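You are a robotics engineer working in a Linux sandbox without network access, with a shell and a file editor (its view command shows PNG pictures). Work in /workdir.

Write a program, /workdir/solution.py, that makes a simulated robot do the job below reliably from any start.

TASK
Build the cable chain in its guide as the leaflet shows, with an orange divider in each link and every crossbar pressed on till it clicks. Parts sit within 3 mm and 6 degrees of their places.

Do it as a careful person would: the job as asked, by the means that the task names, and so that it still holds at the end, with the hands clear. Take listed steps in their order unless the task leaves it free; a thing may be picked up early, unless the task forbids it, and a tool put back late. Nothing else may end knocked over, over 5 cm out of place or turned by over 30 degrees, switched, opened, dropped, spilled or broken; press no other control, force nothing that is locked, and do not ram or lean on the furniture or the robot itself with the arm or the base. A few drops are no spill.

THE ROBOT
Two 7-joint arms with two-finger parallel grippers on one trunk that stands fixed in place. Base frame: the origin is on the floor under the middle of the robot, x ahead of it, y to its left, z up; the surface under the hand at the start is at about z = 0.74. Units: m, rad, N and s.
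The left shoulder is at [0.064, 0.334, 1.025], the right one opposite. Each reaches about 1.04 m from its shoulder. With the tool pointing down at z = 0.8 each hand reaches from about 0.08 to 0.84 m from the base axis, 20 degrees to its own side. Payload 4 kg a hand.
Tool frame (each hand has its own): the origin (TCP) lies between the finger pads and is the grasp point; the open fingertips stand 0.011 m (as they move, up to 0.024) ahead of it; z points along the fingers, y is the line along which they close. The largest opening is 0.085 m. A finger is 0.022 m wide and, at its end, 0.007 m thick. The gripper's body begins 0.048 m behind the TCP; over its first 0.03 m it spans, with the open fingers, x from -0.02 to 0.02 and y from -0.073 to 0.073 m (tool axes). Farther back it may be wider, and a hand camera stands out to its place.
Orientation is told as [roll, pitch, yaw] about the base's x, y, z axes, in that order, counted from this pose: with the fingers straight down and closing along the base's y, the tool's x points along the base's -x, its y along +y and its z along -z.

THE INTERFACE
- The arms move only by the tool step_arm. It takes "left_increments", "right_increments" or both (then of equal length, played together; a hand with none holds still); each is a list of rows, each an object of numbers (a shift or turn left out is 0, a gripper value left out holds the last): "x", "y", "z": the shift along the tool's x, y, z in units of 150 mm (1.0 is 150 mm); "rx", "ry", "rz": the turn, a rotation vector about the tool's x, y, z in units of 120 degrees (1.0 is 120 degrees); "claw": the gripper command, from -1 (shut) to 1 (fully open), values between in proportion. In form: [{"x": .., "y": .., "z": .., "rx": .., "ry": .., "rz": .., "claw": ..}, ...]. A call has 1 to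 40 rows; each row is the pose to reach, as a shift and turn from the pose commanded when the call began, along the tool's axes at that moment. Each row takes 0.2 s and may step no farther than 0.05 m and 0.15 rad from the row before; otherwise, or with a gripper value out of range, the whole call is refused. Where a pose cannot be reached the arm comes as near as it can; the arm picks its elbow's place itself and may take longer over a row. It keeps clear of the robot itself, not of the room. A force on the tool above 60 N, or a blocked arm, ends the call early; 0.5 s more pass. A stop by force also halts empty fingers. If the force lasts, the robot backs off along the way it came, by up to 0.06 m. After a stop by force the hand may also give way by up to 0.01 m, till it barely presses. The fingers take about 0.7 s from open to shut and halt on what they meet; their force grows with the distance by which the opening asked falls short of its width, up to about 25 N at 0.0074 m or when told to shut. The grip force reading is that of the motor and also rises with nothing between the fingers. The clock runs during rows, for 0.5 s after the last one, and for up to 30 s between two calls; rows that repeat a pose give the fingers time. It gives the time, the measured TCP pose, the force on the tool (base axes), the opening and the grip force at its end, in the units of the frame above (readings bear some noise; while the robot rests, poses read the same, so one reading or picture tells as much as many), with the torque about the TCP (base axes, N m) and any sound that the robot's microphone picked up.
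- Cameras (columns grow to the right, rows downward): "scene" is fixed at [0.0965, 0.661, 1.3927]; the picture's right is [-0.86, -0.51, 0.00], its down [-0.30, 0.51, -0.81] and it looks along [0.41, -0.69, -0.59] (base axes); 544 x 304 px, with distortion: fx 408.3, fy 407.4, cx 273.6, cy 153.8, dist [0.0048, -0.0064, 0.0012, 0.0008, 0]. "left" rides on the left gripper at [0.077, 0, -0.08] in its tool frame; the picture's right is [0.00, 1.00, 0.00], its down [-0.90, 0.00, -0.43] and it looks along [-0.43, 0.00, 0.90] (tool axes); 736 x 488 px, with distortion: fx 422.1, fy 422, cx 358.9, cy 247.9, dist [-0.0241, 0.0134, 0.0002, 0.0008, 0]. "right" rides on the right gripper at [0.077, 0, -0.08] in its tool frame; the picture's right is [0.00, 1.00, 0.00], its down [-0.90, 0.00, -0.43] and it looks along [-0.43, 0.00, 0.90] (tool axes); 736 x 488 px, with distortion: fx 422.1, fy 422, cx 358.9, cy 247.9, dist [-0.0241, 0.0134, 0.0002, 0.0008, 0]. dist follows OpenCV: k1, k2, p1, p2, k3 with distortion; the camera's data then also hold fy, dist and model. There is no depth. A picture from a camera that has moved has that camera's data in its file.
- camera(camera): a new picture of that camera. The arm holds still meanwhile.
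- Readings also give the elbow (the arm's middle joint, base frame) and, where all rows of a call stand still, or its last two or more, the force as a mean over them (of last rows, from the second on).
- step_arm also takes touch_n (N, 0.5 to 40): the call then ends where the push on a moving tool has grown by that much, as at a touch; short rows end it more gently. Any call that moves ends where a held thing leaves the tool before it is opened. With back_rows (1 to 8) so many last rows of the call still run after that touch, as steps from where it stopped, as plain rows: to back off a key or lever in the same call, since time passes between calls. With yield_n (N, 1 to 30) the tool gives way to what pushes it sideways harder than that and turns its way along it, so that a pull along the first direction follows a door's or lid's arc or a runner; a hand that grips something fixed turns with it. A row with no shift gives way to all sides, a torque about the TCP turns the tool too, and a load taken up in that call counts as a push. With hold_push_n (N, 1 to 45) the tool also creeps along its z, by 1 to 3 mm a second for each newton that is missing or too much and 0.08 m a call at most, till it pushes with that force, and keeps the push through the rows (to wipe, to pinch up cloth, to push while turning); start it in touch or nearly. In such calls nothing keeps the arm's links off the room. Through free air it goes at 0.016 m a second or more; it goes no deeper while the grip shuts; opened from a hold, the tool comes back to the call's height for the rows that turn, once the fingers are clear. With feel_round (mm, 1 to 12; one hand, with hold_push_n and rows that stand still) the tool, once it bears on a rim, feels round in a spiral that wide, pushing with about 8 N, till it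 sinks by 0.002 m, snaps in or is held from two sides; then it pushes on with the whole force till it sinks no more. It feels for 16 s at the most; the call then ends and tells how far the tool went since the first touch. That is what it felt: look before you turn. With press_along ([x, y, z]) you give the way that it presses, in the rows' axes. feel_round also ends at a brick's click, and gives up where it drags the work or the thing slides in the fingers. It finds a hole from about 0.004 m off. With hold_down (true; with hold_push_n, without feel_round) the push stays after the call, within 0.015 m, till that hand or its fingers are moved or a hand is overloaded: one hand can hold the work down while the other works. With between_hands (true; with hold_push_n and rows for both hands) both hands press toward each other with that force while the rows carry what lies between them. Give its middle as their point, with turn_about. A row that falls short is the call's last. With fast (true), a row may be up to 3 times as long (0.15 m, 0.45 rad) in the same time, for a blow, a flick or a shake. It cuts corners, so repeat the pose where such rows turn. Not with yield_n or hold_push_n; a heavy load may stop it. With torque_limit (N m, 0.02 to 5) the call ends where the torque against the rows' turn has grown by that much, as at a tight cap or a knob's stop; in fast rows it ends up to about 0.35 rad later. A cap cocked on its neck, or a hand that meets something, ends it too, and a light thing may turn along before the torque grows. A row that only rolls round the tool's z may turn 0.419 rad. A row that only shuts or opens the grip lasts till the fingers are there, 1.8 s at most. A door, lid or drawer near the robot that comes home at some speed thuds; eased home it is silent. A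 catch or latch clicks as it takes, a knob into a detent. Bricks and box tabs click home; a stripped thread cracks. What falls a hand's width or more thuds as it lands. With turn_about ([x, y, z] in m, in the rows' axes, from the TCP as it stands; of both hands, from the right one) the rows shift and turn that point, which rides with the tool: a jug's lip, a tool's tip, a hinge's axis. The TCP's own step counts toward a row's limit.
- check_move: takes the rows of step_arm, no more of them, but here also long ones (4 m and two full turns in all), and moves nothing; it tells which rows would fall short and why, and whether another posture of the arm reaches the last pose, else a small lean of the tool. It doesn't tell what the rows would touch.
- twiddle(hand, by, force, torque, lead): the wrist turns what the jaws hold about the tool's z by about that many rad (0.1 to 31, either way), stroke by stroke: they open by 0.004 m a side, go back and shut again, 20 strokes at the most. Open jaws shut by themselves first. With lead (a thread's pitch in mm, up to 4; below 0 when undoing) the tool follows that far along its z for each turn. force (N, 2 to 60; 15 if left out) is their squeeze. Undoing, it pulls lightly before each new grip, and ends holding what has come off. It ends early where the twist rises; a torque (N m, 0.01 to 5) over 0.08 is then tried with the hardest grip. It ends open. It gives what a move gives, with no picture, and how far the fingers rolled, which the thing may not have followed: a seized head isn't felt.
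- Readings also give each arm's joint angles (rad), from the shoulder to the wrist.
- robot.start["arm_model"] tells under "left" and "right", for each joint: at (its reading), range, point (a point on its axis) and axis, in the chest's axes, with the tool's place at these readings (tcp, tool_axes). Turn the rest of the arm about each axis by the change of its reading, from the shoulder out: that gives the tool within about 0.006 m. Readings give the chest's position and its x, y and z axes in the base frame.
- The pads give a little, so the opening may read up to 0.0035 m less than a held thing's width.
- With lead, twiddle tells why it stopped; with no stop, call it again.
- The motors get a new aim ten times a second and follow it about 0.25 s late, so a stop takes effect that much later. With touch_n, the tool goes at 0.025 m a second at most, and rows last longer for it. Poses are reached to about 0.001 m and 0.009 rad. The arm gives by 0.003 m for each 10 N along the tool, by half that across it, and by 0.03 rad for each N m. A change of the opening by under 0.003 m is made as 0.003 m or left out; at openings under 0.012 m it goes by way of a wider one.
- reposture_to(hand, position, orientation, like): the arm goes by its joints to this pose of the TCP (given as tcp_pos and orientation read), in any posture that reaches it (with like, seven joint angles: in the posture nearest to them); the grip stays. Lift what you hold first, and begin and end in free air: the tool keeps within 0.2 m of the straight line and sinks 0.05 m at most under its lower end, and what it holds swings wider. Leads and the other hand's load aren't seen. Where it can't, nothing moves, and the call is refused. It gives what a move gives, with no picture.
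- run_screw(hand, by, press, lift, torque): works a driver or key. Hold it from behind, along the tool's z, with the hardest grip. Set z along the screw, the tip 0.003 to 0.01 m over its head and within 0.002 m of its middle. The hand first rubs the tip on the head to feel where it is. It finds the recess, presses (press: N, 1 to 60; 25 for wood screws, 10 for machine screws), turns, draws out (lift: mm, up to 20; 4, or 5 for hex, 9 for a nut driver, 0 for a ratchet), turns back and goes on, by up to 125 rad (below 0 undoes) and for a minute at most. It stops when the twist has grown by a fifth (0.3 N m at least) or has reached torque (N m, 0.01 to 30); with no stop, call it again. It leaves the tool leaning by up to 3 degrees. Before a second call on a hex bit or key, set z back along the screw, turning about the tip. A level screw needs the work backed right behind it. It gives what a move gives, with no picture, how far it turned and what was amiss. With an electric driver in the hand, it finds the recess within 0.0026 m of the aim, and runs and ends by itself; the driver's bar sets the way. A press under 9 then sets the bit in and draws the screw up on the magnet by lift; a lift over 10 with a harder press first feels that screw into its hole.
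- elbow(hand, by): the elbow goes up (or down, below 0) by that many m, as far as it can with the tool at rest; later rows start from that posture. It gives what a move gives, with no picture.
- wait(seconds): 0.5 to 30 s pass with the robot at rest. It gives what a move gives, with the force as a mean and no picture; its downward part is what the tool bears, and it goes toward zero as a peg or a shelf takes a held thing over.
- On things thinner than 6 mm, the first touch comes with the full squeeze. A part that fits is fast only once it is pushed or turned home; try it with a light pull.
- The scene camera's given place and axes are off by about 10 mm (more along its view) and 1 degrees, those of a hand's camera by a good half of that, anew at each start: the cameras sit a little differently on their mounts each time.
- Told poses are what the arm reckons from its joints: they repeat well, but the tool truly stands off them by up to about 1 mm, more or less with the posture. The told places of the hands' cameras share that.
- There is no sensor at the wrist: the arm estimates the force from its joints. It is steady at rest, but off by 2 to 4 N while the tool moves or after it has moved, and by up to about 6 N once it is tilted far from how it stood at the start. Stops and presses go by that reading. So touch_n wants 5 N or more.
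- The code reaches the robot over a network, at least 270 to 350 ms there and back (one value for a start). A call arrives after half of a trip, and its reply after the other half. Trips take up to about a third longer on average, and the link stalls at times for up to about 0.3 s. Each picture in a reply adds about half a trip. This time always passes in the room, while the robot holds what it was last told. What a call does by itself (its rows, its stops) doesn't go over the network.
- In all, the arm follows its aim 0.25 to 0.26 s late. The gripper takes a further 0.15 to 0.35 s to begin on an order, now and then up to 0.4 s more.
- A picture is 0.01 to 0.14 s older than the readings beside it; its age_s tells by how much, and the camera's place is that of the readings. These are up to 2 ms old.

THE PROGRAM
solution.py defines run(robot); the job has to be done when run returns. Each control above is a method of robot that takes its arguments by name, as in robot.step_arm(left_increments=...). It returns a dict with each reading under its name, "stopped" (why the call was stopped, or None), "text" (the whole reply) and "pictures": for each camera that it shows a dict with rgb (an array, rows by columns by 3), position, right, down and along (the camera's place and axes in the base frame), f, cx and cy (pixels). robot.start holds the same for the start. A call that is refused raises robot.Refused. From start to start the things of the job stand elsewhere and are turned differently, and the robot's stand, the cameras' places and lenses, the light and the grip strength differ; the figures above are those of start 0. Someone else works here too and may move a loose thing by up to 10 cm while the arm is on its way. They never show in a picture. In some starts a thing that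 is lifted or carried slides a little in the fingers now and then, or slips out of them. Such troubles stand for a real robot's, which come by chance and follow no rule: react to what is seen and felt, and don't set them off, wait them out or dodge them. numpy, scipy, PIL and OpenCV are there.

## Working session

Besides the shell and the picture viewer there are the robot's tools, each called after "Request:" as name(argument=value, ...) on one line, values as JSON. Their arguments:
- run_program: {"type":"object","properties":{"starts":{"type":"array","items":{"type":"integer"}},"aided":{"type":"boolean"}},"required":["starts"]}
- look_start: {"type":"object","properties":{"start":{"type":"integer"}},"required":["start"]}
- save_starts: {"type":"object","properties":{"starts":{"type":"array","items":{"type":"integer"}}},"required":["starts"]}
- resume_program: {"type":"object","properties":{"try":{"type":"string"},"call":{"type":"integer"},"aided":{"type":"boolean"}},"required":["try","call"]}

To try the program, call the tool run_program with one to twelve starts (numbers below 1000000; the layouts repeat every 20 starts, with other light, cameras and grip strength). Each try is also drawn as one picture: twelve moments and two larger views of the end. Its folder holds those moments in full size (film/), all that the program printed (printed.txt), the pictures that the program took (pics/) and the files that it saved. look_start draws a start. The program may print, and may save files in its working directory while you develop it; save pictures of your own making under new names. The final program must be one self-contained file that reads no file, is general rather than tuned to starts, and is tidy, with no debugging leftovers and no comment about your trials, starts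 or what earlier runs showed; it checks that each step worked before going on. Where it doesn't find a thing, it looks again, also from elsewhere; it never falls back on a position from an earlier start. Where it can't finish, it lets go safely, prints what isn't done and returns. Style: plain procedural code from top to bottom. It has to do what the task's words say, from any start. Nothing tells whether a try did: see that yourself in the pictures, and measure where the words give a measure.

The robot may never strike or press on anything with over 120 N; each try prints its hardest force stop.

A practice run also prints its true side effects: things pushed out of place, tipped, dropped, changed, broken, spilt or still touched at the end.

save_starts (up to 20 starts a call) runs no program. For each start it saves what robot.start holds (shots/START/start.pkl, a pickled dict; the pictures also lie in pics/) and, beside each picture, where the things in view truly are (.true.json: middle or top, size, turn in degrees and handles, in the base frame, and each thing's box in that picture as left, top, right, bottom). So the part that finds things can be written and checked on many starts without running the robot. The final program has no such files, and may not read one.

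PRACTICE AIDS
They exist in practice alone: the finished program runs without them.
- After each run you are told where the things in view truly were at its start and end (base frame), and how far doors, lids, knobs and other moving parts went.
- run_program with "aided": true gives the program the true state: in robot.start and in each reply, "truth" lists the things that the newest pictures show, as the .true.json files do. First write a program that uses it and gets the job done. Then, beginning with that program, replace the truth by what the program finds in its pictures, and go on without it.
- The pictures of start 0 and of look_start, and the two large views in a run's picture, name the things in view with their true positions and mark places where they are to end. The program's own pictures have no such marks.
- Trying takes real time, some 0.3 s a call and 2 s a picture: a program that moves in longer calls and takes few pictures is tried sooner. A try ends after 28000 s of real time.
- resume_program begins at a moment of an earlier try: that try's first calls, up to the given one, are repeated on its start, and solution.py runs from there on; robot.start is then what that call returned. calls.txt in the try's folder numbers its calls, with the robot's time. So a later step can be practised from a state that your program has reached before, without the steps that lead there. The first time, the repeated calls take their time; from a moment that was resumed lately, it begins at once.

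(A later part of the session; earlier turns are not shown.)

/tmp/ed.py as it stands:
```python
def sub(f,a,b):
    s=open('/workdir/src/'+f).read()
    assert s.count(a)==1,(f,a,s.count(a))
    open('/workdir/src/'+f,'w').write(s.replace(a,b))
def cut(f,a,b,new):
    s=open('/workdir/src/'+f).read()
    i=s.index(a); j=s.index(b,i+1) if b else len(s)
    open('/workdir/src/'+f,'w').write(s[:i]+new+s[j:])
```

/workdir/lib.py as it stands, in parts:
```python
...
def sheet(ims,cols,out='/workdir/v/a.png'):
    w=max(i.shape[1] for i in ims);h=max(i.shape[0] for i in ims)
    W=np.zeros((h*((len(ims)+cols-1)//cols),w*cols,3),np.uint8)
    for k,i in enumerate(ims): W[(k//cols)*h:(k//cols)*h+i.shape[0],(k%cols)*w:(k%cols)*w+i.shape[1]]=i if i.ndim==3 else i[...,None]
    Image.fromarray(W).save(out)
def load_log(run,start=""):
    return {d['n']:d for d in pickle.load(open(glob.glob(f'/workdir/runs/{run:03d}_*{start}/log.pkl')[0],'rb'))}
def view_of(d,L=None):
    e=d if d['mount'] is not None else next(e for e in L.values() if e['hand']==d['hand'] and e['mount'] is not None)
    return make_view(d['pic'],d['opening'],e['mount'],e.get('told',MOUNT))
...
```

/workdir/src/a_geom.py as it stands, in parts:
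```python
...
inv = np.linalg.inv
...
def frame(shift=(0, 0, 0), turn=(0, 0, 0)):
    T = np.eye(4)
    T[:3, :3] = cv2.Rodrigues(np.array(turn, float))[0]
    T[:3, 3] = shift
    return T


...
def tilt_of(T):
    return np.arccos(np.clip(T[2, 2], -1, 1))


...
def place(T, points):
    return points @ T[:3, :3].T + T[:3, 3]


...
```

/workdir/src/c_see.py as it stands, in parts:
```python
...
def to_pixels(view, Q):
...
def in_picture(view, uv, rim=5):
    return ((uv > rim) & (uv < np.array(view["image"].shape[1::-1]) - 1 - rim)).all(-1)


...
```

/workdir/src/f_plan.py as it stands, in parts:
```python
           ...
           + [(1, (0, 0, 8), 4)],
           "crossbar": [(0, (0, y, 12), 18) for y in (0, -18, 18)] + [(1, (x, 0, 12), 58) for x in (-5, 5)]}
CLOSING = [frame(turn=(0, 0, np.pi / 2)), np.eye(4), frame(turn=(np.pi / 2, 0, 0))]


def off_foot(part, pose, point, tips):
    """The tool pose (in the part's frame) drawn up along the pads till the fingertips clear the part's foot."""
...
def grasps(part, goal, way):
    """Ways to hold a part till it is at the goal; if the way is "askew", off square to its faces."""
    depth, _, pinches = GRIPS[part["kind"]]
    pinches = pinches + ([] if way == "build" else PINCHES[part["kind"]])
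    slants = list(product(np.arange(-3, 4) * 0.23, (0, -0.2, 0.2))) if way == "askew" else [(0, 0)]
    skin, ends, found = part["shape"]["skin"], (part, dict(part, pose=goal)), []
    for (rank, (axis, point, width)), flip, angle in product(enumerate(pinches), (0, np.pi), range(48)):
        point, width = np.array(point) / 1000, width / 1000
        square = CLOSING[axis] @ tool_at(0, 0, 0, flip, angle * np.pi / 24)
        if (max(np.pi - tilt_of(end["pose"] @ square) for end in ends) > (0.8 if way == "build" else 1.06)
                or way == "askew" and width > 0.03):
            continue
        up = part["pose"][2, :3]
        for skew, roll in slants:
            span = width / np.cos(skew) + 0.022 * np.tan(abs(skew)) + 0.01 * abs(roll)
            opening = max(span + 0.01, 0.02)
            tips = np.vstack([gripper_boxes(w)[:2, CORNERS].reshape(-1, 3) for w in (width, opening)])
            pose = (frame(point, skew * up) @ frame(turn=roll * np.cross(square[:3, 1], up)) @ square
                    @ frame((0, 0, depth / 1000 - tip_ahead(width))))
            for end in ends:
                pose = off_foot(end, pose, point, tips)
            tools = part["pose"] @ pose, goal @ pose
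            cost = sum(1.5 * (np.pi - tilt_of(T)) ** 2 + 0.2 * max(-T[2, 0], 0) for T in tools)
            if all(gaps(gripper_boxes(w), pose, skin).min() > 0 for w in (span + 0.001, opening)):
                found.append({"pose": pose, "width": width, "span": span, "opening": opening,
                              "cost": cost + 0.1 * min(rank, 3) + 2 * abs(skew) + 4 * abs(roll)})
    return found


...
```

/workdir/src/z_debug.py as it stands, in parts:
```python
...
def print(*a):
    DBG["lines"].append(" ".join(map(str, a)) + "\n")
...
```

```bash
cd /workdir; cat src/g_work.py
```

```text
# ---------------------------------------------------------------- looking round

# places high over the table to take pictures from: x, y, yaw and lean in degrees
LOOKOUTS = {"left": [(0.54, 0.28, 270, 0), (0.56, 0.08, 270, 0), (0.54, -0.02, 90, 0), (0.46, 0.02, 5, 0),
                     (0.60, 0.0, 0, 28), (0.54, 0.18, 70, 0)],
            "right": [(0.50, -0.30, 149, 0), (0.42, -0.30, 25, 0), (0.62, -0.30, 25, 0), (0.58, -0.26, 90, 0),
                      (0.60, -0.30, 270, 0)]}
NEEDED = {"link": 5, "end bracket": 1, "divider": 5, "crossbar": 5}


def way_to(cell, hand, goal, width, held=None):
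    """A free route to the goal, rising first if there is none from here, or None."""
    room = surroundings(cell, hand, but=cell["held"])
    for rise in (0, 0.02, 0.05, 0.1):
        start = raised(cell["aim"][hand], rise)
        rising, joints = swing(cell["aim"][hand], start), joints_of(cell, hand)
        for tool in rising:
            joints = None if joints is None else solve_joints(room["arm"], joints, tool)
        poses = None if joints is None else route(room, joints, start, goal, width, held)[0]
        if poses:
            return rising + poses
    return None


def go_to(cell, hand, goal, opening=None, held=None):
    poses = way_to(cell, hand, goal, opening or reading(cell, hand, "opening"), held)
    if poses is None:
        raise Trouble(f"the {hand} arm has no free way")
    travel(cell, hand, poses, opening)


def take_picture(cell, hand):
    return cell["robot"].camera(camera=hand)["pictures"][hand]


def look(cell, hand):
    picture = take_picture(cell, hand)
    return make_view(picture, reading(cell, hand, "opening"), cell["mounts"][hand], cell["told"][hand])


def look_round(cell, shift):
    """Pictures of the whole table from both hands; the first ones also tell where the cameras sit."""
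    views = {}
    for hand in HANDS:
        set_posture(cell, hand, HOME[hand], cell["postures"][hand][0])
        pictures, told = [], []
        for x, y, yaw, lean in LOOKOUTS[hand]:
            go_to(cell, hand, tool_at(x - shift, y, 1.08 - shift, *np.radians([yaw, lean])), WIDEST)
            pictures.append(take_picture(cell, hand))
            told.append(inv(measured(cell, hand)) @ told_camera(pictures[-1]))
        go_to(cell, hand, PARK[hand])
        if hand not in cell["mounts"]:
            cell["told"][hand] = mean_pose(told)
            cell["mounts"][hand] = true_mount([make_view(picture, WIDEST, MOUNT) for picture in pictures])
        views[hand] = [make_view(picture, WIDEST, cell["mounts"][hand], cell["told"][hand]) for picture in pictures]
    return views


def look_closely(cell, item):
    """Pictures of a thing from close by and from four sides, as far as an arm gets there."""
    x, y, z = middle_of(item)
    hand, views = "left" if y > 0 else "right", []
    cell["things"].append(item)
    set_posture(cell, hand, HOME[hand], cell["postures"][hand][0])
    for side in np.arange(4) * np.pi / 2:
        for rise, lean, turn in product((0, 0.04), (0, 0.35, -0.35), (0, 0.5, -0.5)):
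            goal = raised(hover_over(tool_at(x, y, z, side + turn, lean)), rise)
            near = stretch(cell["arms"][hand], goal) < REACH and hand_clear(surroundings(cell, hand), goal, WIDEST)
            poses = way_to(cell, hand, goal, WIDEST) if near else None
            if poses:
                travel(cell, hand, poses, WIDEST)
                views.append(look(cell, hand))
                break
    go_to(cell, hand, PARK[hand])
    cell["things"].pop()
    return views


def missing(cell):
    counts = dict(NEEDED, guide=1, leaflet=1)
    return [kind for kind, count in counts.items() for _ in range(count - len(of_kind(cell["things"], kind)))]


def racked_dividers(views, rack, others):
    """The dividers that stand in the rack's slots."""
    locate(views, rack, rack["pose"] @ pose_grid((1, 0.012, 0.001)), ON_TABLE, others, 0.7)
    found = []
    for k in range(-2, 3):
        item = dict(thing("divider", rack["pose"] @ frame((0, 0.042 * k, 0.008))), rack=rack)
        search([in_orange(view) for view in views], item, [(0, 0.012, 0.001)], 1, [rack])
        found += [item] * int(looks_right(views, item, [rack]))
    return found


def take_stock(cell, views):
    """Finds what stands on the table or in the rack. Parts that have moved since are left to the hunt."""
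    maps, earlier = edge_maps(views), cell["things"]
    cell["edge"], cell["wall"] = table_bounds(views)
    known = [item for item in earlier if item["built"]] or find(views, maps, "guide", 1, [], cell["edge"])
    if known:
        known[0]["built"] = True
        known += of_kind(earlier, "leaflet") or find(views, maps, "leaflet", 1, known, known[0]["pose"][0, 3] + 0.1)
        for rack in find(views, maps, "rack", 1, known, cell["edge"]):
            known += [rack] + racked_dividers(views, rack, known)
        for kind in () if earlier else ("link", "end bracket", "crossbar"):
            known += find(views, maps, kind, NEEDED[kind], known, cell["edge"])
        known += [item for item in earlier if item["kind"] in NEEDED and "rack" not in item
                  and all(norm(middle_of(item) - middle_of(other)) > 0.006 for other in of_kind(known, item["kind"]))
                  and support(views, item, earlier) > 0.3]
    cell["things"] = known


def hunt(cell, views, kind):
    """Looks for a missing part wherever its colour shows, then from close by, and notes it if it is there."""
    known = cell["things"]
    views = [with_evidence(cell, view, kind) for view in views]
    rated = [pose_anyhow(views, kind, spot, known) for spot in likely_spots(cell, views, kind)]
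    rated = [(score, item) for score, item in rated if off_clutter(cell, middle_of(item))]
    for score, item in sorted(rated, key=lambda pair: -pair[0])[:2]:
        close = [with_evidence(cell, view, kind) for view in look_closely(cell, item)] if score > 0.15 else []
        if len(close) > 1:
            score, item = pose_anyhow(close, kind, middle_of(item), known)
        if score > 0.35 and on_open_table(cell, middle_of(item)):
            known.append(item)
            return


def survey(cell):
    """Learns where everything is, looking again from other places while something is missing."""
    for shift in (0, 0.04, 0.08):
        taken = look_round(cell, shift)
        views = taken["left"] + taken["right"]
        if not cell["things"]:
            take_stock(cell, views)
            cell["mounts"] = {hand: refined_mount(taken[hand], cell["things"]) for hand in HANDS}
            cell["things"] = []
        take_stock(cell, views)
        if not {"guide", "leaflet"} & set(missing(cell)):
            for kind in missing(cell):
                hunt(cell, views, kind)
        if not missing(cell):
            cell["clutter"] = cell["clutter"] if len(cell["clutter"]) else clutter(views, cell["things"])
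            return
        print("not found:", ", ".join(missing(cell)))
    if {"guide", "leaflet"} & set(missing(cell)):
        raise Trouble("the guide or the leaflet is not to be seen")


def forget(cell, part):
    """Leaves it to the next survey to tell where the part is."""
    cell["things"] = [item for item in cell["things"] if item is not part]


# ---------------------------------------------------------------- picking

def still_there(cell, view, part):
    """Corrects a standing part's pose from a close picture, a divider's by its rack's; tells whether it is there."""
    item = part.get("rack", part)
    if not astray(item) and item["kind"] != "divider":
        trial = thing(item["kind"], item["pose"])
        poses = item["pose"] @ pose_grid((0, 0.008, 0.001), (1, 0.008, 0.001), (5, 0.06, 0.03))
        if locate([view], trial, poses, ON_TABLE, [other for other in cell["things"] if other is not item]) < 0.3:
            return False
        correction = trial["pose"] @ inv(item["pose"])
        for other in cell["things"]:
            if other is item or other.get("rack") is item:
                other["pose"] = correction @ other["pose"]
    return looks_right([view], part, cell["things"]) or support([view], part, cell["things"]) > 0.6


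def grip(cell, hand, opening):
    send(cell, hand, [cell["aim"][hand]], opening)


def holds(cell, step):
    opening, grasp = reading(cell, step["hand"], "opening"), step["grasp"]
    return max(grasp["width"] - 0.003, 0.0015) < opening < grasp["span"] + 0.003


def feel_to(cell, hand, goal, force, step=0.004):
    """Goes straight to the goal or till it touches; gives how far above the goal the tool stays."""
    send(cell, hand, between(cell["aim"][hand], goal, step, 0.05)[:40], touch_n=force)
    return measured(cell, hand)[2, 3] - goal[2, 3]


def ease_off(cell, hand, goal):
    """Moves straight to the goal, slowly at first."""
    poses = between(cell["aim"][hand], goal, 0.006, 0.1)
    travel(cell, hand, poses[:2] + between(poses[:2][-1], goal, 0.02, 0.1))


def close_in(cell, step):
    """Goes to the part and looks at it closely; gives the tool pose in which to take hold."""
    hand, part = step["hand"], step["part"]
    set_posture(cell, hand, HOME[hand], step["posture"])
    travel(cell, hand, step["approach"], step["grasp"]["opening"])
    if not still_there(cell, look(cell, hand), part):
        raise Trouble(f"the {part['kind']} is no longer where it was")
    tool = part["pose"] @ step["grasp"]["pose"]
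    travel(cell, hand, swing(cell["aim"][hand], hover_over(tool)))
    return tool


def take_up(cell, step, tool):
    """Grips the part and lifts it."""
    hand, part = step["hand"], step["part"]
    if feel_to(cell, hand, tool, 8) > 0.002:
        raise Trouble(f"the fingers met something on the way down to the {part['kind']}")
    grip(cell, hand, 0)
    if not holds(cell, step):
        raise Trouble(f"the {part['kind']} is not in the fingers")
    cell["held"] = part
    ease_off(cell, hand, at_height(tool, step["lifted"][2, 3]))


def drag(cell, step, tool):
    """Sets the shut fingertips on the part and draws it along."""
    hand = step["hand"]
    if feel_to(cell, hand, raised(tool, 0.005), 8) > 0.002:
        raise Trouble(f"the fingers met something on the way down to the {step['part']['kind']}")
    if feel_to(cell, hand, raised(tool, -0.005), 7, 0.001) < 0.001:
        raise Trouble(f"the {step['part']['kind']} is not under the fingers")
    start = raised(cell["aim"][hand], -0.0007)
    travel(cell, hand, [start] + between(start, step["goal"] @ inv(step["part"]["pose"]) @ start, 0.005, 1))
    ease_off(cell, hand, raised(cell["aim"][hand], 0.008))
    travel(cell, hand, swing(cell["aim"][hand], step["above"]))


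def set_down(cell, step, pose):
    """Lowers the held part till it touches down at the pose, lets go and draws the fingers back."""
    hand, tool = step["hand"], pose @ step["grasp"]["pose"]
    feel_to(cell, hand, raised(tool, -0.003), 7)
    grip(cell, hand, step["grasp"]["opening"])
    cell["held"] = None
    ease_off(cell, hand, hover_over(cell["aim"][hand]))


def divider_in_hand(view, expected):
    """The held divider, if the end of its orange shows it; that tells its offset, or how far it has slid down."""
    orange = (view["colour"][..., 0] > 1.6 * view["colour"][..., 2] + 0.006).astype(np.float32)
    shifts = product(np.arange(-6, 7) / 2000, [0], np.arange(17) / -1000)
    for shift in sorted(shifts, key=lambda shift: abs(shift[0]) + 0.003 * (shift[2] < 0)):
        held = thing("divider ends", expected @ frame(shift))
        uv = to_pixels(view, place(inv(view["camera"]) @ held["pose"], held["shape"]["hull"] * (1, 0, 1)))
        inside, outside = sample(orange, uv[uv[:, 1].argmin()] + [[(0, 2), (0, -2)]])[0]
        if inside > outside + 0.5:
            search([view], held, [(2, 0.003, 0.0005) if shift[2] else (0, 0.002, 0.00025)], 1)
            slack = [0.001, 0.001, 0.0002, 0.004, 0.01, 0.004]
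            fit([view, in_orange(view, 1.1, 1.5)], held, slack, reaches=(3, 2, 2))
            return held
    return None


def in_hand(cell, step, view):
    """The held part as the picture shows it; it may have slid or turned between the pads."""
    kind = step["part"]["kind"]
    held = thing(kind, view["tool"] @ inv(step["grasp"]["pose"]))
    if kind == "divider":
        held = divider_in_hand(view, held["pose"])
    else:
        pads = view["tool"] @ frame((0, 0, tip_ahead(step["grasp"]["width"]) - 0.008))
        # a crossbar is held by its rim alone: it cannot slide far without falling
        down, turn = (0.002, 0.08) if kind == "crossbar" else (0.008, 0.48)
        slides = frame((0, 0, down - 0.002)) @ pose_grid((0, 0.008, 0.001), (2, down + 0.002, 0.001), (4, turn, 0.04))
        slack = [0.002, 0.001, 0.0005, 0.004, 0.015, 0.004]
        locate([view], held, pads @ slides @ inv(pads) @ held["pose"], slack, axes=pads)
    if not holds(cell, step) or held is None or support([view], held) < 0.3:
        raise Trouble(f"the {kind} has slipped")
    return held


# ---------------------------------------------------------------- building in

# kind: how far short of its seat it may stay when let go, the opening to let go with,
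# and the offsets (along, across; in mm) to try in turn
ACROSS = [(0, a) for a in (0, -0.5, 0.5, 0, -1, 1, -0.3, 0.3, -0.7, 0.7, -1.4, 1.4)]
ROUND = [(0, 0), (1.3, 0), (-1.3, 0), (0, 0.9), (0, -0.9), (2.6, 0), (-2.6, 0), *product((1.5, -1.5), (0.9, -0.9))]
SEATING = {"link": (0.0025, 0.068, ACROSS), "end bracket": (0.0025, 0.068, ACROSS),
           "divider": (0.0025, 0.014, ROUND), "crossbar": (0.006, 0.068, ACROSS[:3])}


def seat_seen(cell, view, kind, number, held):
    """Where a part belongs as this picture shows it, told by the pins that it goes on or between."""
    guide = cell["things"][0]
    joint = {"link": number - 1, "end bracket": 5}.get(kind, number)
    taker = cell["links"][joint - 1] if joint else guide
    others = [held] + [item for item in cell["things"] if item["built"] and item is not taker]
    seen = thing(taker["kind"], taker["pose"])
    poses = seen["pose"] @ pose_grid((0, 0.005, 0.0007), (1, 0.004, 0.0007))
    if locate([view], seen, poses, [0.003, 0.003, 0.002, 0.002, 0.002, 0.01], others, 1.5) < 0.25:
        raise Trouble("the chain is not to be seen")
    pins = place(guide["pose"], np.array([0.056 * joint, 0, 0.03]))
    return frame(place(seen["pose"] @ inv(taker["pose"]), pins) - pins) @ slot_pose(guide["pose"], kind, number)


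def install(cell, step, number):
    """Lines the held part up over its seat, lowers it in and lets go; gives the pose in which it was left."""
    hand, kind = step["hand"], step["part"]["kind"]
    view = look(cell, hand)
    held = in_hand(cell, step, view)
    turned = inv(slot_pose(cell["things"][0]["pose"], kind, number)) @ step["goal"]
    seat = seat_seen(cell, view, kind, number, held)
    allowed, opening, offsets = SEATING[kind]
    room = surroundings(cell, hand, but=step["part"])
    for along, across in offsets:
        tool = seat @ frame((along / 1000, across / 1000, 0)) @ turned @ inv(held["pose"]) @ view["tool"]
        height = min(cell["aim"][hand][2, 3] + 0.006, view["tool"][2, 3])
        clear = at_height(cell["aim"][hand], height)
        poses = [clear] + swing(clear, at_height(tool, height))
        if follow(room, joints_of(cell, hand), poses + [tool], opening, fingers=False, spare=0) is None:
            raise Trouble(f"the {kind} has turned too far in the fingers")
        travel(cell, hand, poses)
        short = feel_to(cell, hand, raised(tool, -0.002), 8) - 0.002
        if not holds(cell, step):
            raise Trouble(f"the {kind} has slipped")
        if short < allowed:
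            grip(cell, hand, opening)
            cell["held"] = None
            ease_off(cell, hand, at_height(cell["aim"][hand], view["tool"][2, 3]))
            return seat @ turned
    raise Trouble(f"the {kind} does not go in")


def check_seated(cell, hand, kind, seat):
    """Looks whether a part that was let go sits in its place."""
    grip(cell, hand, WIDEST)
    view, seen = look(cell, hand), thing(kind, seat)
    others = [item for item in cell["things"] if item["built"]]
    poses = seat @ pose_grid((0, 0.003, 0.0007), (1, 0.003, 0.0007))
    score = locate([view], seen, poses, [0.003, 0.003, 0.002, 0.03, 0.03, 0.03], others, 1.5)
    if score < 0.25 or not in_place(seen["pose"], seat):
        raise Trouble(f"the {kind} does not sit right")


def in_place(pose, seat):
    return np.less(apart(pose, seat), (0.005, 0.1)).all()


def press_home(cell, hand, seat):
    """Presses on the middle of a crossbar with the shut fingertips till it clicks."""
    grip(cell, hand, 0)
    above = cell["aim"][hand]
    down = -above[2, :3]
    tip = np.array([np.clip(down[0] / 0.1, -1, 1) * 0.0065, 0, tip_ahead(0) - 0.0045]) + 0.0045 * down
    tool = frame(place(seat, np.array([0, 0, 0.014])) - place(above, tip)) @ above
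    travel(cell, hand, swing(above, raised(tool, 0.012)))
    for force in (22, 30, 40, 40):
        if not cell["clicks"]:
            feel_to(cell, hand, raised(tool, -0.03), force, 0.002)
            travel(cell, hand, between(cell["aim"][hand], raised(tool, 0.012), 0.015, 1))
    travel(cell, hand, swing(cell["aim"][hand], above))
    if not cell["clicks"]:
        raise Trouble("the crossbar does not click")


def carry_out(cell, step, number):
    """Takes the part and builds it in, or sets it down elsewhere."""
    hand, part = step["hand"], step["part"]
    tool = close_in(cell, step)
    if step["way"] == "drag":
        drag(cell, step, tool)
    else:
        take_up(cell, step, tool)
        travel(cell, hand, step["carry"])
    if step["way"] == "build":
        cell["clicks"] = 0
        seat = install(cell, step, number)
        if part["kind"] == "crossbar":
            press_home(cell, hand, seat)
        else:
            check_seated(cell, hand, part["kind"], seat)
        part["built"] = True
    elif cell["held"]:
        set_down(cell, step, step["goal"])
    part["pose"] = step["goal"]
    part.pop("rack", None)
    go_to(cell, hand, PARK[hand])


def retrace(cell, step, holding):
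    """Goes back along the planned way, in the planned posture, to its start or to where the part was lifted."""
    hand, home = step["hand"], HOME[step["hand"]]
    way = list(paced(cell["arms"][hand], step["posture"], home,
                     [home, *step["approach"], step["lifted"], *step["carry"]]))
    way = way[[tool is step["lifted"] for tool, _ in way].index(True):] if holding else way
    nearest = int(np.argmin([np.dot(apart(cell["aim"][hand], tool), (1, 0.2)) for tool, _ in way]))
    tool, joints = way[nearest]
    travel(cell, hand, swing(cell["aim"][hand], tool))
    if joints is not None and np.abs(joints - joints_of(cell, hand)).max() > 0.15:
        set_posture(cell, hand, tool, joints)
    travel(cell, hand, [tool for tool, _ in way[nearest::-1]])


def back_out(cell, step):
    """Goes back the way that the hand came; a part that is still held is put back where it lay."""
    hand, part = step["hand"], step["part"]
    for attempt in range(3):
        try:
            holding = cell["held"] and holds(cell, step)
            if holding and attempt == 2:
                # with no way back, the part is lowered where it is till it rests
                feel_to(cell, hand, raised(cell["aim"][hand], -0.15), 7)
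                holding = False
            if not holding:
                grip(cell, hand, max(step["grasp"]["opening"], reading(cell, hand, "opening")))
                cell["held"] = None
            now = cell["aim"][hand]
            rise = np.clip(step["above"][2, 3] - now[2, 3], 0.005, None)
            ease_off(cell, hand, raised(now, rise) if holding else now @ frame((0, 0, rise / now[2, 2])))
            retrace(cell, step, holding)
            if holding:
                set_down(cell, step, part["pose"])
                retrace(cell, step, False)
            set_posture(cell, hand, HOME[hand], cell["postures"][hand][0])
            return go_to(cell, hand, PARK[hand])
        except Trouble as trouble:
            print(trouble)
    raise Trouble(f"the {hand} hand cannot be taken out of the way")


def build_in(cell, kind, number):
    """Puts one part in its place, first setting right whatever has fallen."""
    goal = slot_pose(cell["things"][0]["pose"], kind, number)
    goals = [goal] + [goal @ flat(0, 0, 0, np.pi)] * (kind in ("divider", "crossbar"))
    for _ in range(14):
        step = plan_step(cell, kind, goals)
        if step is None:
            raise Trouble(f"no {kind} can be reached")
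        part = step["part"]
        sure = step["way"] == "build" or step["way"] == "move" and not astray(part)
        try:
            carry_out(cell, step, number)
        except (Trouble, ValueError) as trouble:
            print(f"{kind} {number}: {trouble}")
            cell["failed"].append(part["pose"] @ step["grasp"]["pose"])
            back_out(cell, step)
            sure = False
        if not sure and not part["built"]:
            forget(cell, part)
            survey(cell)
        for item in of_kind(cell["things"], kind):
            if any(in_place(item["pose"], seat) for seat in goals) and (item["built"] or kind != "crossbar"):
                item["built"] = True
                cell["links"] += [item] * (kind == "link")
                return
    raise Trouble(f"{kind} {number} could not be built in")


def inspect(cell):
    """Looks down on the whole chain from high above; gives the kinds of the parts that do not show in their places."""
    x, y, _ = slot_pose(cell["things"][0]["pose"], "end bracket", 1)[:3, 3]
    go_to(cell, "right", tool_at(min(x, 0.6) - 0.04, y - 0.02, 1.08, np.pi / 2), WIDEST)
    view, built = look(cell, "right"), [item for item in cell["things"] if item["built"]]
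    near = pose_grid((0, 0.003, 0.001), (1, 0.003, 0.001))
    return [item["kind"] for item in built[1:]
            if edge_scores([view], item, item["pose"] @ near, built)[0].max() < 0.1]


def run(robot):
    cell = dict(new_cell(robot.start), robot=robot)
    to_do = [(kind, number) for kind, count in NEEDED.items() for number in range(1, count + 1)]
    try:
        for hand, y in (("right", -0.3), ("left", 0.22)):
            start = cell["aim"][hand]
            travel(cell, hand, swing(start, frame((0.5, y, 1.1) - start[:3, 3]) @ start))
            set_posture(cell, hand, HOME[hand], cell["postures"][hand][0])
            go_to(cell, hand, PARK[hand])
        survey(cell)
        while to_do:
            build_in(cell, *to_do[0])
            to_do.pop(0)
        print("The chain is built.")
        for kind in inspect(cell):
            print(f"The last look does not show one {kind} in its place.")
    except (Trouble, ValueError) as trouble:
        print(f"Stopped: {trouble}.")
        print("Not done:", ", ".join(f"{kind} {number}" for kind, number in to_do))
```

```bash
cd /workdir; cat src/z_debug.py; cat t48.py; cat t43.py; cat t4.py | head -80; cat lib.py
```

```text
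# ================= development logging
import pickle, time, traceback
np.set_printoptions(precision=2, suppress=True, linewidth=200)
DBG = {"n": 0, "log": [], "truth": None}
_names = {'chain link': 'link', 'end bracket': 'end bracket', 'crossbar': 'crossbar', 'divider': 'divider', 'divider rest': 'rack'}
DBG["lines"] = []
def print(*a):
    DBG["lines"].append(" ".join(map(str, a)) + "\n")
def six(A, B):
    D = inv(A) @ B
    return np.r_[D[:3, 3] * 1000, np.degrees(turn_of(D))]
def _now(cell): return cell["reply"]["time_s"]
def take_picture(cell, hand):
    r = cell["robot"].camera(camera=hand)
    DBG["n"] += 1; DBG["truth"] = r.get("truth")
    p = r["pictures"][hand]
    DBG["last"] = dict(pic=p, hand=hand, opening=reading(cell, hand, "opening"), mount=cell["mounts"].get(hand), told=cell["told"].get(hand), truth=r.get("truth"), n=DBG["n"], t=_now(cell),
        things=[(t["kind"], t["pose"].copy(), t["built"]) for t in cell["things"]], notes=[], bounds=(cell["edge"], cell["wall"]), clutter=cell["clutter"].astype(np.float32))
    DBG["log"].append(DBG["last"])
    return p
def _wrap(name, after):
    f = globals()[name]
    def g(*a, **k):
        r = f(*a, **k); after(r, *a, **k); return r
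    globals()[name] = g
def _plan(r, cell, *a):
    if r:
        g = r["grasp"]["pose"]
        print(f'== t{_now(cell):.0f} {r["part"]["kind"]} at {r["part"]["pose"][:2, 3]} {r["hand"]} lean {np.degrees(np.arcsin(-r["part"]["pose"][2, :3] @ g[:3, 0])):.0f} {r["way"]}' + ("" if r["way"] == "build" else f' w{r["grasp"].get("width",0)*1000:.0f} tilt {np.degrees(tilt_of(r["part"]["pose"])):.0f}>{np.degrees(tilt_of(r["goal"])):.0f} lean>{np.degrees(np.arcsin(-r["goal"][2, :3] @ g[:3, 0])):.0f} to {r["goal"][:2, 3]}'))
_wrap("plan_step", _plan)
_spot = still_there
def still_there(cell, view, item, *a):
    P = item["pose"].copy(); r = _spot(cell, view, item, *a)
    print(f'  #{DBG["n"]} spot', r, six(P, item["pose"])[[0, 1, 5]], round(support([view], item, cell["things"]), 2))
    DBG["last"]["notes"].append(("spot", item["kind"], item["pose"].copy()))
    return r
def _hand(r, cell, step, view):
    print(f'  #{DBG["n"]} held', six(view["tool"] @ inv(step["grasp"]["pose"]), r["pose"]), round(support([view], r), 2), reading(cell, step["hand"], "opening"))
    DBG["last"]["notes"].append(("held", r["kind"], r["pose"].copy(), step["grasp"]["pose"]))
_wrap("in_hand", _hand)
def _seat(r, cell, view, kind, number, others):
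    print('   seat', six(slot_pose(cell["things"][0]["pose"], kind, number), r))
    DBG["last"]["notes"].append(("seat", kind, r.copy(), number))
_wrap("seat_seen", _seat)
def _feel(r, cell, hand, goal, force, *a):
    print(f'   feel {force} short {r*1000:.1f} off', (measured(cell, hand) - goal)[:2, 3] * 1000, 'F', reading(cell, hand, "contact_force"), "stop" if cell["reply"]["stopped"] else "", cell["reply"].get("heard") or "")
_wrap("feel_to", _feel)
_wrap("take_stock", lambda r, cell, views: print("stock ends at", DBG["n"], "missing", missing(cell), "wall", round(cell["wall"], 3)))
def _truth(kind, p):
    T = [t for d in DBG["log"][-11:] for t in d["truth"] or [] if _names.get(t["name"]) == kind][::-1]
    t = min(T, key=lambda t: norm(np.array(t["centre"]) - p), default=None)
    return "" if t is None else f'true off {(p - t["centre"]) * 1000} tilt {t["tilt"]}'
def _any(r, views, kind, spot, known):
    it = r[1]; p = place(it["pose"], (it["shape"]["low"] + it["shape"]["high"]) / 2)
    if r[0] > 0.15: print(f'  #{DBG["n"]} anyhow {kind} {len(views)}v {r[0]:.2f} {p.round(3).tolist()} tilt {np.degrees(tilt_of(it["pose"])):.0f}', _truth(kind, p))
    if len(views) < 6: DBG["last"]["notes"].append(("hunt", kind, it["pose"].copy(), len(views)))
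_wrap("pose_anyhow", _any)
DBG["moves"] = []
def _cmd(r, cell, name, **a):
    DBG["moves"].append(dict(name=name, args=a, stopped=r, t=_now(cell), text=cell["reply"]["text"] if r else "", **{h: (joints_of(cell, h), measured(cell, h), reading(cell, h, "elbow")) for h in HANDS}))
_wrap("command", _cmd)
_locate = locate
def locate(views, item, *a, **k):
    P = item["pose"].copy(); r = _locate(views, item, *a, **k); DBG["loc"] = (r, six(P, item["pose"]), item); return r
_check = check_seated
def check_seated(cell, hand, kind, seat):
    try: _check(cell, hand, kind, seat)
    finally:
        print(f'  #{DBG["n"]} seated {DBG["loc"][0]:.2f}', DBG["loc"][1]); DBG["last"]["notes"].append(("seated", kind, DBG["loc"][2]["pose"].copy()))
_wrap("grip", lambda r, cell, hand, o: print("   grip", reading(cell, hand, "opening")) if o == 0 and DBG["step"]["way"] != "build" else 0)
def _insp(r, cell):
    view = make_view(DBG["last"]["pic"], WIDEST, cell["mounts"]["right"], cell["told"]["right"]); built = [item for item in cell["things"] if item["built"]]
    near = pose_grid((0, 0.003, 0.001), (1, 0.003, 0.001))
    print("inspect", " ".join(f'{item["kind"][0]}{s[0].max():.2f}/{s[1]}' for item in built[1:] for s in [edge_scores([view], item, item["pose"] @ near, built)]))
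_wrap("inspect", _insp)
DROP = {"link": 0.6, "end bracket": 0.6}
AT_END = True
DBG["rng"] = np.random.default_rng(int(time.time()))
_travel = travel
def travel(cell, hand, poses, opening=None):
    step = DBG.get("step")
    if step and poses is step["carry"] and step["way"] == "build" and not DBG.get("dropped") and DBG["rng"].random() < DROP.get(step["part"]["kind"], 0):
        k = int(DBG["rng"].integers(0, len(poses) - 4)) if len(poses) > 5 else 0
        if AT_END: k = len(poses) - 2 - int(DBG["rng"].integers(0, 2))
        DBG["dropped"] = True
        if k > 8: _travel(cell, hand, poses[:k - 8])
        part = poses[max(0, k - 8):k + 2]
        begin, rows = cell["aim"][hand], []
        for i, T in enumerate(part):
            local = inv(begin) @ T
            rows.append(dict(zip(("x", "y", "z", "rx", "ry", "rz"), np.r_[local[:3, 3] / 0.15, turn_of(local) / np.radians(120)].tolist())))
            if i >= len(part) - 4: rows[-1]["claw"] = 2 * (step["grasp"]["width"] + 0.02) / WIDEST - 1
        cell["reply"] = cell["robot"].step_arm(**{f"{hand}_increments": rows}); cell["aim"][hand] = part[-1]
        raise Trouble(f"TEST DROP at row {k}/{len(poses)} {part[-1][:2, 3]}")
    return _travel(cell, hand, poses, opening)
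_wrap("plan_step", lambda r, *a: DBG.update(step=r))
_wrap("install", lambda r, *a: DBG.update(dropped=False))
_run = run
def run(robot):
    try:
        _run(robot)
    except Exception:
        print(traceback.format_exc()[-400:])
    import builtins
    open("full.txt", "w").write("".join(DBG["lines"]))
    builtins.print("".join(l for l in DBG["lines"] if not l.startswith((" ", "==", "stock")))[-700:])
    for d in DBG["log"]:
        d["pic"] = dict(d["pic"], rgb=np.asarray(d["pic"]["rgb"], np.uint8))
    pickle.dump(DBG["log"], open("log.pkl", "wb"))
    pickle.dump(DBG["moves"], open("moves.pkl", "wb"))
from t43 import *
tag=sys.argv[1]; seeds=range(int(sys.argv[2]),int(sys.argv[3]))
for seed in seeds:
    rng=np.random.default_rng(seed); k=seed%20
    kind=['crossbar','divider','link','end bracket','crossbar','divider'][(seed//20)%6]
    cell,part,goals=stage(k,kind,int(rng.integers(NEEDED[kind]))); part.pop('rack',None); G=cell['things'][0]['pose']
    room=surroundings(cell,'left',but=part); tree=cKDTree(room['low'])
    T=np.eye(4); T[:3,:3]=Rotation.random(random_state=seed).as_matrix(); T=settled(part['shape'],T)
    for tr in range(2000):
        x,y=rng.uniform(cell['edge']+0.03,G[0,3]+0.08),rng.uniform(-0.42,0.2)
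        part['pose']=on_table(part['shape'],T,x,y); sk=place(part['pose'],part['shape']['skin'])
        d=room['plan'].query(sk[:,:2])[0].min()
        if on_open_table(cell,sk).all() and 0.0025<d<0.012 and room['tree'].query(sk)[0].min()>0.004: break
    near=min((t for t in cell['things'] if t is not part),key=lambda t:cKDTree(place(t['pose'],t['shape']['skin'])[:,:2]).query(sk[:,:2])[0].min())['kind']
    desc=f"{seed} {kind} {x:.3f} {y:.3f} gx{G[0,3]:.2f} up{part['pose'][2,:3].round(1)} by {near} {d*1000:.0f}"; t0=time.time(); out=''
    for tr in range(6):
        p=plan_step(cell,kind,goals)
        if not p: out+=' NONE'; break
        out+=' '+p['part']['kind'][0]+':'+describe(p)+('' if cell['berth']==1 else '!tight')
        q=p['part']; q['pose']=on_table(q['shape'],settled(q['shape'],p['goal']),*place(p['goal'],q['shape']['middle'])[:2])
        if p['way']=='build': break
    else: out+=' LOOP'
    print(desc,f'{time.time()-t0:.0f}s',out,flush=True)
from t4 import *
W=pickle.load(open('worlds20.pkl','rb'))
def cell_of(k):
    cell=new_cell(pickle.load(open(f'shots/{k}/start.pkl','rb'))); cell.update(W[k]); cell['things']=things_of(W[k])
    for t in of_kind(cell['things'],'divider'): t['rack']=of_kind(cell['things'],'rack')[0]
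    return cell
def stage(k,kind,i):
    """all earlier kinds and all other parts of this kind built"""
    cell=cell_of(k); G=cell['things'][0]['pose']; part=of_kind(cell['things'],kind)[i]
    for kd in NEEDED:
        for n,t in enumerate(t for t in of_kind(cell['things'],kd) if t is not part): t.update(pose=slot_pose(G,kd,n+1),built=True); t.pop('rack',None)
        if kd==kind: break
    g=slot_pose(G,kind,NEEDED[kind])
    return cell,part,[g]+([g@flat(0,0,0,np.pi)] if kind in('divider','crossbar') else [])
def solve(cell,kind,goals):
    out=''
    for tr in range(5):
        p=plan_step(cell,kind,goals)
        if not p: return out+' NONE'
        out+=' '+describe(p)+('' if cell['berth']==1 else '!tight')
        p['part']['pose']=p['goal']
        if p['way']=='build': return out
    return out+' LOOP'
if __name__=='__main__':
  for k in map(int,sys.argv[1:]):
    rng=np.random.default_rng(k)
    for kind,i in [(kd,i) for kd in ('link','end bracket','crossbar') for i in range(NEEDED[kd])]:
        cell,part,goals=stage(k,kind,i); P=part['pose']
        for tr in range(50):
            a=rng.uniform(0,7); d=rng.uniform(0.04,0.1)
            part['pose']=frame((d*np.cos(a),d*np.sin(a),0))@P@flat(0,0,0,rng.uniform(-.3,.3))
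            sk=place(part['pose'],part['shape']['skin']); room=surroundings(cell,'left',but=part)
            if on_open_table(cell,sk).all() and room['plan'].query(sk[:,:2])[0].min()>0.005 and off_clutter(cell,sk).all(): break
        xy=part['pose'][:2,3].copy(); yaw=np.degrees(np.arctan2(part['pose'][1,0],part['pose'][0,0])); t0=time.time()
        r=solve(cell,kind,goals)
        print(k,kind,i,xy.round(3),round(yaw),f'wall{xy[1]-cell["wall"]:.3f}',f'{time.time()-t0:.0f}s',r,flush=True)
from lib import *
def world(run,st,n=12):
    L=load_log(run,st); cell=new_cell(pickle.load(open(f'shots/{st%20}/start.pkl','rb')))
    cell['things']=things_of(L[n]); V=[view_of(L[k],L) for k in range(1,12)]; cell['edge'],cell['wall']=table_bounds(V); cell['clutter']=clutter(V,things_of(L[12]))
    for t in cell['things']:
        if t['kind']=='divider' and abs(t['pose'][2,3]-0.748)<0.001 and tilt_of(t['pose'])<0.1 and not t['built']: t['rack']=of_kind(cell['things'],'rack')[0]
    return cell
def describe(p):
    g=p['grasp']; a,b=p['part']['pose']@g['pose'],p['goal']@g['pose']
    f=lambda T:f'{np.degrees(np.arcsin(-T[2,0])):.0f}'+(f'r{np.degrees(np.arcsin(T[2,1])):.0f}' if abs(T[2,1])>0.05 else '')
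    return p['hand'][0].upper()+f(a)+('' if (p['way']=='build') else f"(>{f(b)} w{g.get('width',0)*1000:.0f} {p['way']} c{g.get('cost',0):.1f} t{np.degrees(tilt_of(p['goal'])):.0f})")
def play(cell,tag,kinds=NEEDED):
    out='';t0=time.time()
    for t in cell['things']:
        if t['kind']=='divider' and abs(t['pose'][2,3]-0.748)<0.001: t['rack']=1
    for kind,n in [(a,k+1) for a,c in NEEDED.items() for k in range(c)]:
        G=slot_pose(cell['things'][0]['pose'],kind,n); goals=[G]+([G@flat(0,0,0,np.pi)] if kind in('divider','crossbar') else [])
        if kind not in kinds:
            next(t for t in cell['things'] if t['kind']==kind and not t['built']).update(pose=G,built=True); continue
        for tr in range(5):
            p=plan_step(cell,kind,goals)
            if not p: out+=f' {kind[0]}{n}:NONE{[t["pose"][:2,3].round(2).tolist() for t in cell["things"] if t["kind"]==kind and not t["built"]]}'; break
            out+=f' {p["part"]["kind"][0]}{n}:'+describe(p)
            part=p['part']; part['pose']=p['goal']; part['built']=(p['way']=='build')
            if (p['way']=='build'): break
            part['pose']=on_table(part['shape'],settled(part['shape'],part['pose']),*middle_of(part)[:2])
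    print(tag,f'{time.time()-t0:.0f}s',out,flush=True)
if __name__=='__main__':
  W=pickle.load(open('worlds.pkl','rb'))
  for s in map(int,sys.argv[1:]):
    if s>=1000: cell=world(15,s)
    else:
        cell=new_cell(pickle.load(open(f'shots/{s%20}/start.pkl','rb')))
        cell['things']=[thing(k,P) for k,P in W[s][0]]; cell['edge'],cell['wall']=W[s][1]
        rack=cell['things'][2]['pose']; cell['things']+=[thing('divider',rack@frame((0,0.042*k,0.008))) for k in range(-2,3)]
    play(cell,s)
import glob,pickle,time,json,sys
exec(''.join(open(f).read() for f in sorted(glob.glob('/workdir/src/[a-y]*.py'))))
from PIL import Image
np.set_printoptions(precision=3,suppress=True,linewidth=200)
STARTS=[1,17,20,22,23,25,27,30,34,35,36,39]
def survey_data(s):
    return pickle.load(open(glob.glob(f'/workdir/runs/00[89]_start{s}/survey.pkl')[0],'rb'))
def survey_views(s):
    import os
    D=survey_data(s); f=f'/workdir/v/mount{s}.pkl'
    if not os.path.exists(f): pickle.dump({h:true_mount([make_view(v['pic'],0.085,MOUNT) for v in D if v['hand']==h]) for h in HANDS},open(f,'wb'))
    m=pickle.load(open(f,'rb'))
    return [make_view(v['pic'],0.085,m[v['hand']]) for v in D]
def truth_of(s):
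    T={}
    L=[t for c in ('scene','left','right') for t in json.load(open(f'/workdir/shots/{s%20}/pics/000_{c}.true.json'))['things']]
    try: L+=[t for v in survey_data(s) for t in v['truth']]
    except Exception: pass
    N={'chain link':'link','end bracket':'end bracket','crossbar':'crossbar','divider rest':'rack','divider':'divider','chain leaflet':'leaflet'}
    for t in L:
        if t['name'] in N: T[(N[t['name']],tuple(np.round(t['centre'][:2],2)))]=t
    out=[]
    for k,t in T.items():
        P=flat(t['centre'][0],t['centre'][1],0.748 if k[0]=='divider' else 0.74,np.radians(t['yaw']))
        if k[0]=='leaflet': P=P@frame((0,-0.0965,0))
        if not any(o['kind']==k[0] and apart(o['pose'],P)[0]<0.005 for o in out): out.append(thing(k[0],P))
    return out
def draw(view,items,crop=None,sc=1,others=None,col=(255,255,0),size=None):
    im=(255*np.clip(view['colour']*[0.35,0.5,0.38],0,1)**0.8).astype(np.uint8)
    pts=[project(view,it['pose'],*outline(view,it,items if others is None else others))[0] for it in items]
    if crop is None: crop=(0,0,im.shape[1],im.shape[0])
    if isinstance(crop,int):
        A=np.vstack(pts); crop=(max(0,int(A[:,0].min())-crop),max(0,int(A[:,1].min())-crop),int(A[:,0].max())+crop,int(A[:,1].max())+crop)
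    im=im[crop[1]:crop[3],crop[0]:crop[2]]
    if size: sc=size/max(im.shape[:2])
    im=cv2.resize(im,None,fx=sc,fy=sc,interpolation=cv2.INTER_CUBIC)
    for uv in pts:
        for u,v in (uv-crop[:2]+0.5)*sc-0.5: cv2.circle(im,(int(round(u*16)),int(round(v*16))),12,col,-1,cv2.LINE_AA,4)
    return im[::-1,::-1]
def sheet(ims,cols,out='/workdir/v/a.png'):
    w=max(i.shape[1] for i in ims);h=max(i.shape[0] for i in ims)
    W=np.zeros((h*((len(ims)+cols-1)//cols),w*cols,3),np.uint8)
    for k,i in enumerate(ims): W[(k//cols)*h:(k//cols)*h+i.shape[0],(k%cols)*w:(k%cols)*w+i.shape[1]]=i if i.ndim==3 else i[...,None]
    Image.fromarray(W).save(out)
def load_log(run,start=""):
    return {d['n']:d for d in pickle.load(open(glob.glob(f'/workdir/runs/{run:03d}_*{start}/log.pkl')[0],'rb'))}
def view_of(d,L=None):
    e=d if d['mount'] is not None else next(e for e in L.values() if e['hand']==d['hand'] and e['mount'] is not None)
    return make_view(d['pic'],d['opening'],e['mount'],e.get('told',MOUNT))
def things_of(d):
    return [dict(thing(k,P),built=b) for k,P,b in d['things']]
def show(d,crop=None,sc=1,L=None,size=None,world=False):
    v=view_of(d,L); its=[thing(n[1],n[2]) for n in d['notes'] if n[0]!='seat']
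    if world: its+=things_of(d)
    return draw(v,its,crop,sc,size=size)
def pics_of(run,st):
    out=[]
    for f in sorted(glob.glob(f'/workdir/runs/{run:03d}_start{st}/pics/*.png')):
        n,h=f.split('/')[-1][:-4].split('_')
        if int(n): out.append(dict(json.load(open(f[:-4]+'.json')),rgb=np.array(Image.open(f))[...,:3],n=int(n),hand=h))
    return out
def world_from_pics(run,st):
    import os
    f=f'/workdir/v/w{run}_{st}.pkl'
    start=pickle.load(open(f'/workdir/shots/{st}/start.pkl','rb'))
    cell=new_cell(start)
    cell['told']={h:inv(measured(cell,h))@told_camera(start['pictures'][h]) for h in HANDS}
    if not os.path.exists(f):
        P=pics_of(run,st)[:11]
        m={h:true_mount([make_view(p,WIDEST,MOUNT) for p in P if p['hand']==h]) for h in HANDS}
        taken={h:[make_view(p,WIDEST,m[h],cell['told'][h]) for p in P if p['hand']==h] for h in HANDS}; V=taken['left']+taken['right']
        take_stock(cell,V); m={h:refined_mount(taken[h],cell['things']) for h in HANDS}; cell['things']=[]; take_stock(cell,V)
        pickle.dump(dict(things=[(t['kind'],t['pose'],t['built']) for t in cell['things']],mounts=m,edge=cell['edge'],wall=cell['wall'],clutter=clutter(V,cell['things'])),open(f,'wb'))
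    D=pickle.load(open(f,'rb')); cell.update(D); cell['things']=things_of(D)
    for t in of_kind(cell['things'],'divider'): t['rack']=of_kind(cell['things'],'rack')[0]
    return cell
```

```bash
cd /workdir; cat > /tmp/p1.py <<'EOF'
exec(open('/tmp/ed.py').read())
sub('f_plan.py','''           "crossbar": [(0, (0, y, 12), 18) for y in (0, -18, 18)] + [(1, (x, 0, 12), 58) for x in (-5, 5)]}
''','''           "crossbar": [(0, (0, y, 12), 18) for y in (0, -18, 18)] + [(1, (x, 0, 12), 58) for x in (-5, 5)]
           + [(2, (0, 0, 12), 4)]}
# how far a narrow and a wide pinch may be off square: turned about the vertical, rolled, shifted aside
SLANTS = (list(product(np.arange(-3, 4) * 0.23, (0, -0.2, 0.2), [0])), [(0, 0, -0.007), (0, 0, 0.007)])
''')
sub('f_plan.py','''    slants = list(product(np.arange(-3, 4) * 0.23, (0, -0.2, 0.2))) if way == "askew" else [(0, 0)]
''','')
sub('f_plan.py','''        if (max(np.pi - tilt_of(end["pose"] @ square) for end in ends) > (0.8 if way == "build" else 1.06)
                or way == "askew" and width > 0.03):
            continue
        up = part["pose"][2, :3]
        for skew, roll in slants:
''','''        if max(np.pi - tilt_of(end["pose"] @ square) for end in ends) > (0.8 if way == "build" else 1.06):
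            continue
        up = part["pose"][2, :3]
        side = np.cross(square[:3, 1], up)
        for skew, roll, aside in SLANTS[int(width > 0.03)] if way == "askew" else [(0, 0, 0)]:
''')
sub('f_plan.py','''            pose = (frame(point, skew * up) @ frame(turn=roll * np.cross(square[:3, 1], up)) @ square
''','''            pose = (frame(point + aside * side, skew * up) @ frame(turn=roll * side) @ square
''')
sub('f_plan.py','''"cost": cost + 0.1 * min(rank, 3) + 2 * abs(skew) + 4 * abs(roll)})''','''"cost": cost + 0.1 * min(rank, 3) + 2 * abs(skew) + 4 * abs(roll) + 50 * abs(aside)})''')
EOF
python /tmp/p1.py; sed -i 's/seeds=range(int(sys.argv\[2\]),int(sys.argv\[3\]))/seeds=eval(sys.argv[2])/' t48.py
(timeout 500 python t48.py a "[6,123,125]" > v/d1.txt 2>&1 &) ; cat > t49.py <<'EOF'
from lib import *
for st in (163,168):
    L=load_log(34,st); ns=sorted(L); print(st,ns[-1],[t for t in open(glob.glob(f'runs/034_start{st}/full.txt')[0]).read().split('\n') if 'DROP' in t or 'stock' in t][-5:])
    tr=[t for n in ns[-11:] for t in L[n]['truth'] or [] if t['name']=='end bracket']
    print(tr[-1:] )
EOF
python t49.py; sleep 100; cat v/d1.txt
```

```text
163 220 ["stock ends at 171 missing ['link'] wall -0.488", 'end bracket 1: TEST DROP at row 9/11 [ 0.5  -0.15]', "stock ends at 190 missing ['end bracket'] wall -0.488", "stock ends at 205 missing ['end bracket'] wall -0.488", "stock ends at 220 missing ['end bracket'] wall -0.485"]
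[{'name': 'end bracket', 'centre': [0.478, -0.073, 0.795], 'size': [0.076, 0.058, 0.034], 'yaw': -106.0, 'tilt': 0, 'foot_top_z': [0.778, 0.812]}]
168 176 ["stock ends at 131 missing ['link'] wall -0.535", 'end bracket 1: TEST DROP at row 16/18 [ 0.65 -0.21]', "stock ends at 150 missing ['end bracket'] wall -0.535", "stock ends at 161 missing ['end bracket'] wall -0.535", "stock ends at 174 missing ['end bracket'] wall -0.535"]
[{'name': 'end bracket', 'centre': [0.63, -0.098, 0.783], 'size': [0.076, 0.058, 0.034], 'yaw': 180.0, 'tilt': 91, 'foot_top_z': [0.74, 0.826]}]
6 crossbar 0.566 -0.390 gx0.55 up[1.  0.  0.1] by rack 8 23s  c:R-0r-6(>-0r-6 w4 move c0.3 t84) c:L-47(>37 w58 turn c1.8 t0) c:R0
123 crossbar 0.416 -0.341 gx0.50 up[ 1.  -0.   0.1] by rack 10 22s  c:R-0r6(>-0r6 w4 move c0.3 t84) c:L39(>-45 w58 turn c1.8 t0) c:R-0
125 crossbar 0.708 -0.317 gx0.65 up[ 1.  -0.   0.1] by rack 4 43s  c:R-0r6(>-0r6 w4 move c0.3 t84) c:L32(>-53 w58 turn c1.8 t0) c:R0
```

```bash
cd /workdir; cat > t49.py <<'EOF'
from lib import *
ims=[]
for st,ns in ((163,range(180,191)),(168,range(140,151))):
    L=load_log(34,st)
    p=np.array([t for n in ns for t in L[n]['truth'] or [] if t['name']=='end bracket'][-1]['centre'])
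    k=0
    for n in ns:
        v=view_of(L[n],L); uv=to_pixels(v,place(inv(v['camera']),p))
        if in_picture(v,uv,70) and k<4:
            u,w=uv.astype(int); k+=1
            im=(255*np.clip(v['colour']*[0.35,0.5,0.38],0,1)**0.8).astype(np.uint8)[w-70:w+70,u-70:u+70]
            ims.append(cv2.resize(im,None,fx=2.2,fy=2.2,interpolation=cv2.INTER_CUBIC))
            print(st,n,v['colour'][w,u])
sheet(ims,4)
EOF
python t49.py
```

```text
163 181 [0.912 0.737 0.85 ]
163 182 [1.816 1.556 1.855]
163 183 [1.535 1.25  1.52 ]
163 186 [0.919 0.738 0.856]
168 141 [1.467 1.194 1.5  ]
168 143 [1.855 1.501 1.89 ]
168 146 [0.77  0.613 0.687]
168 147 [0.687 0.535 0.613]
```

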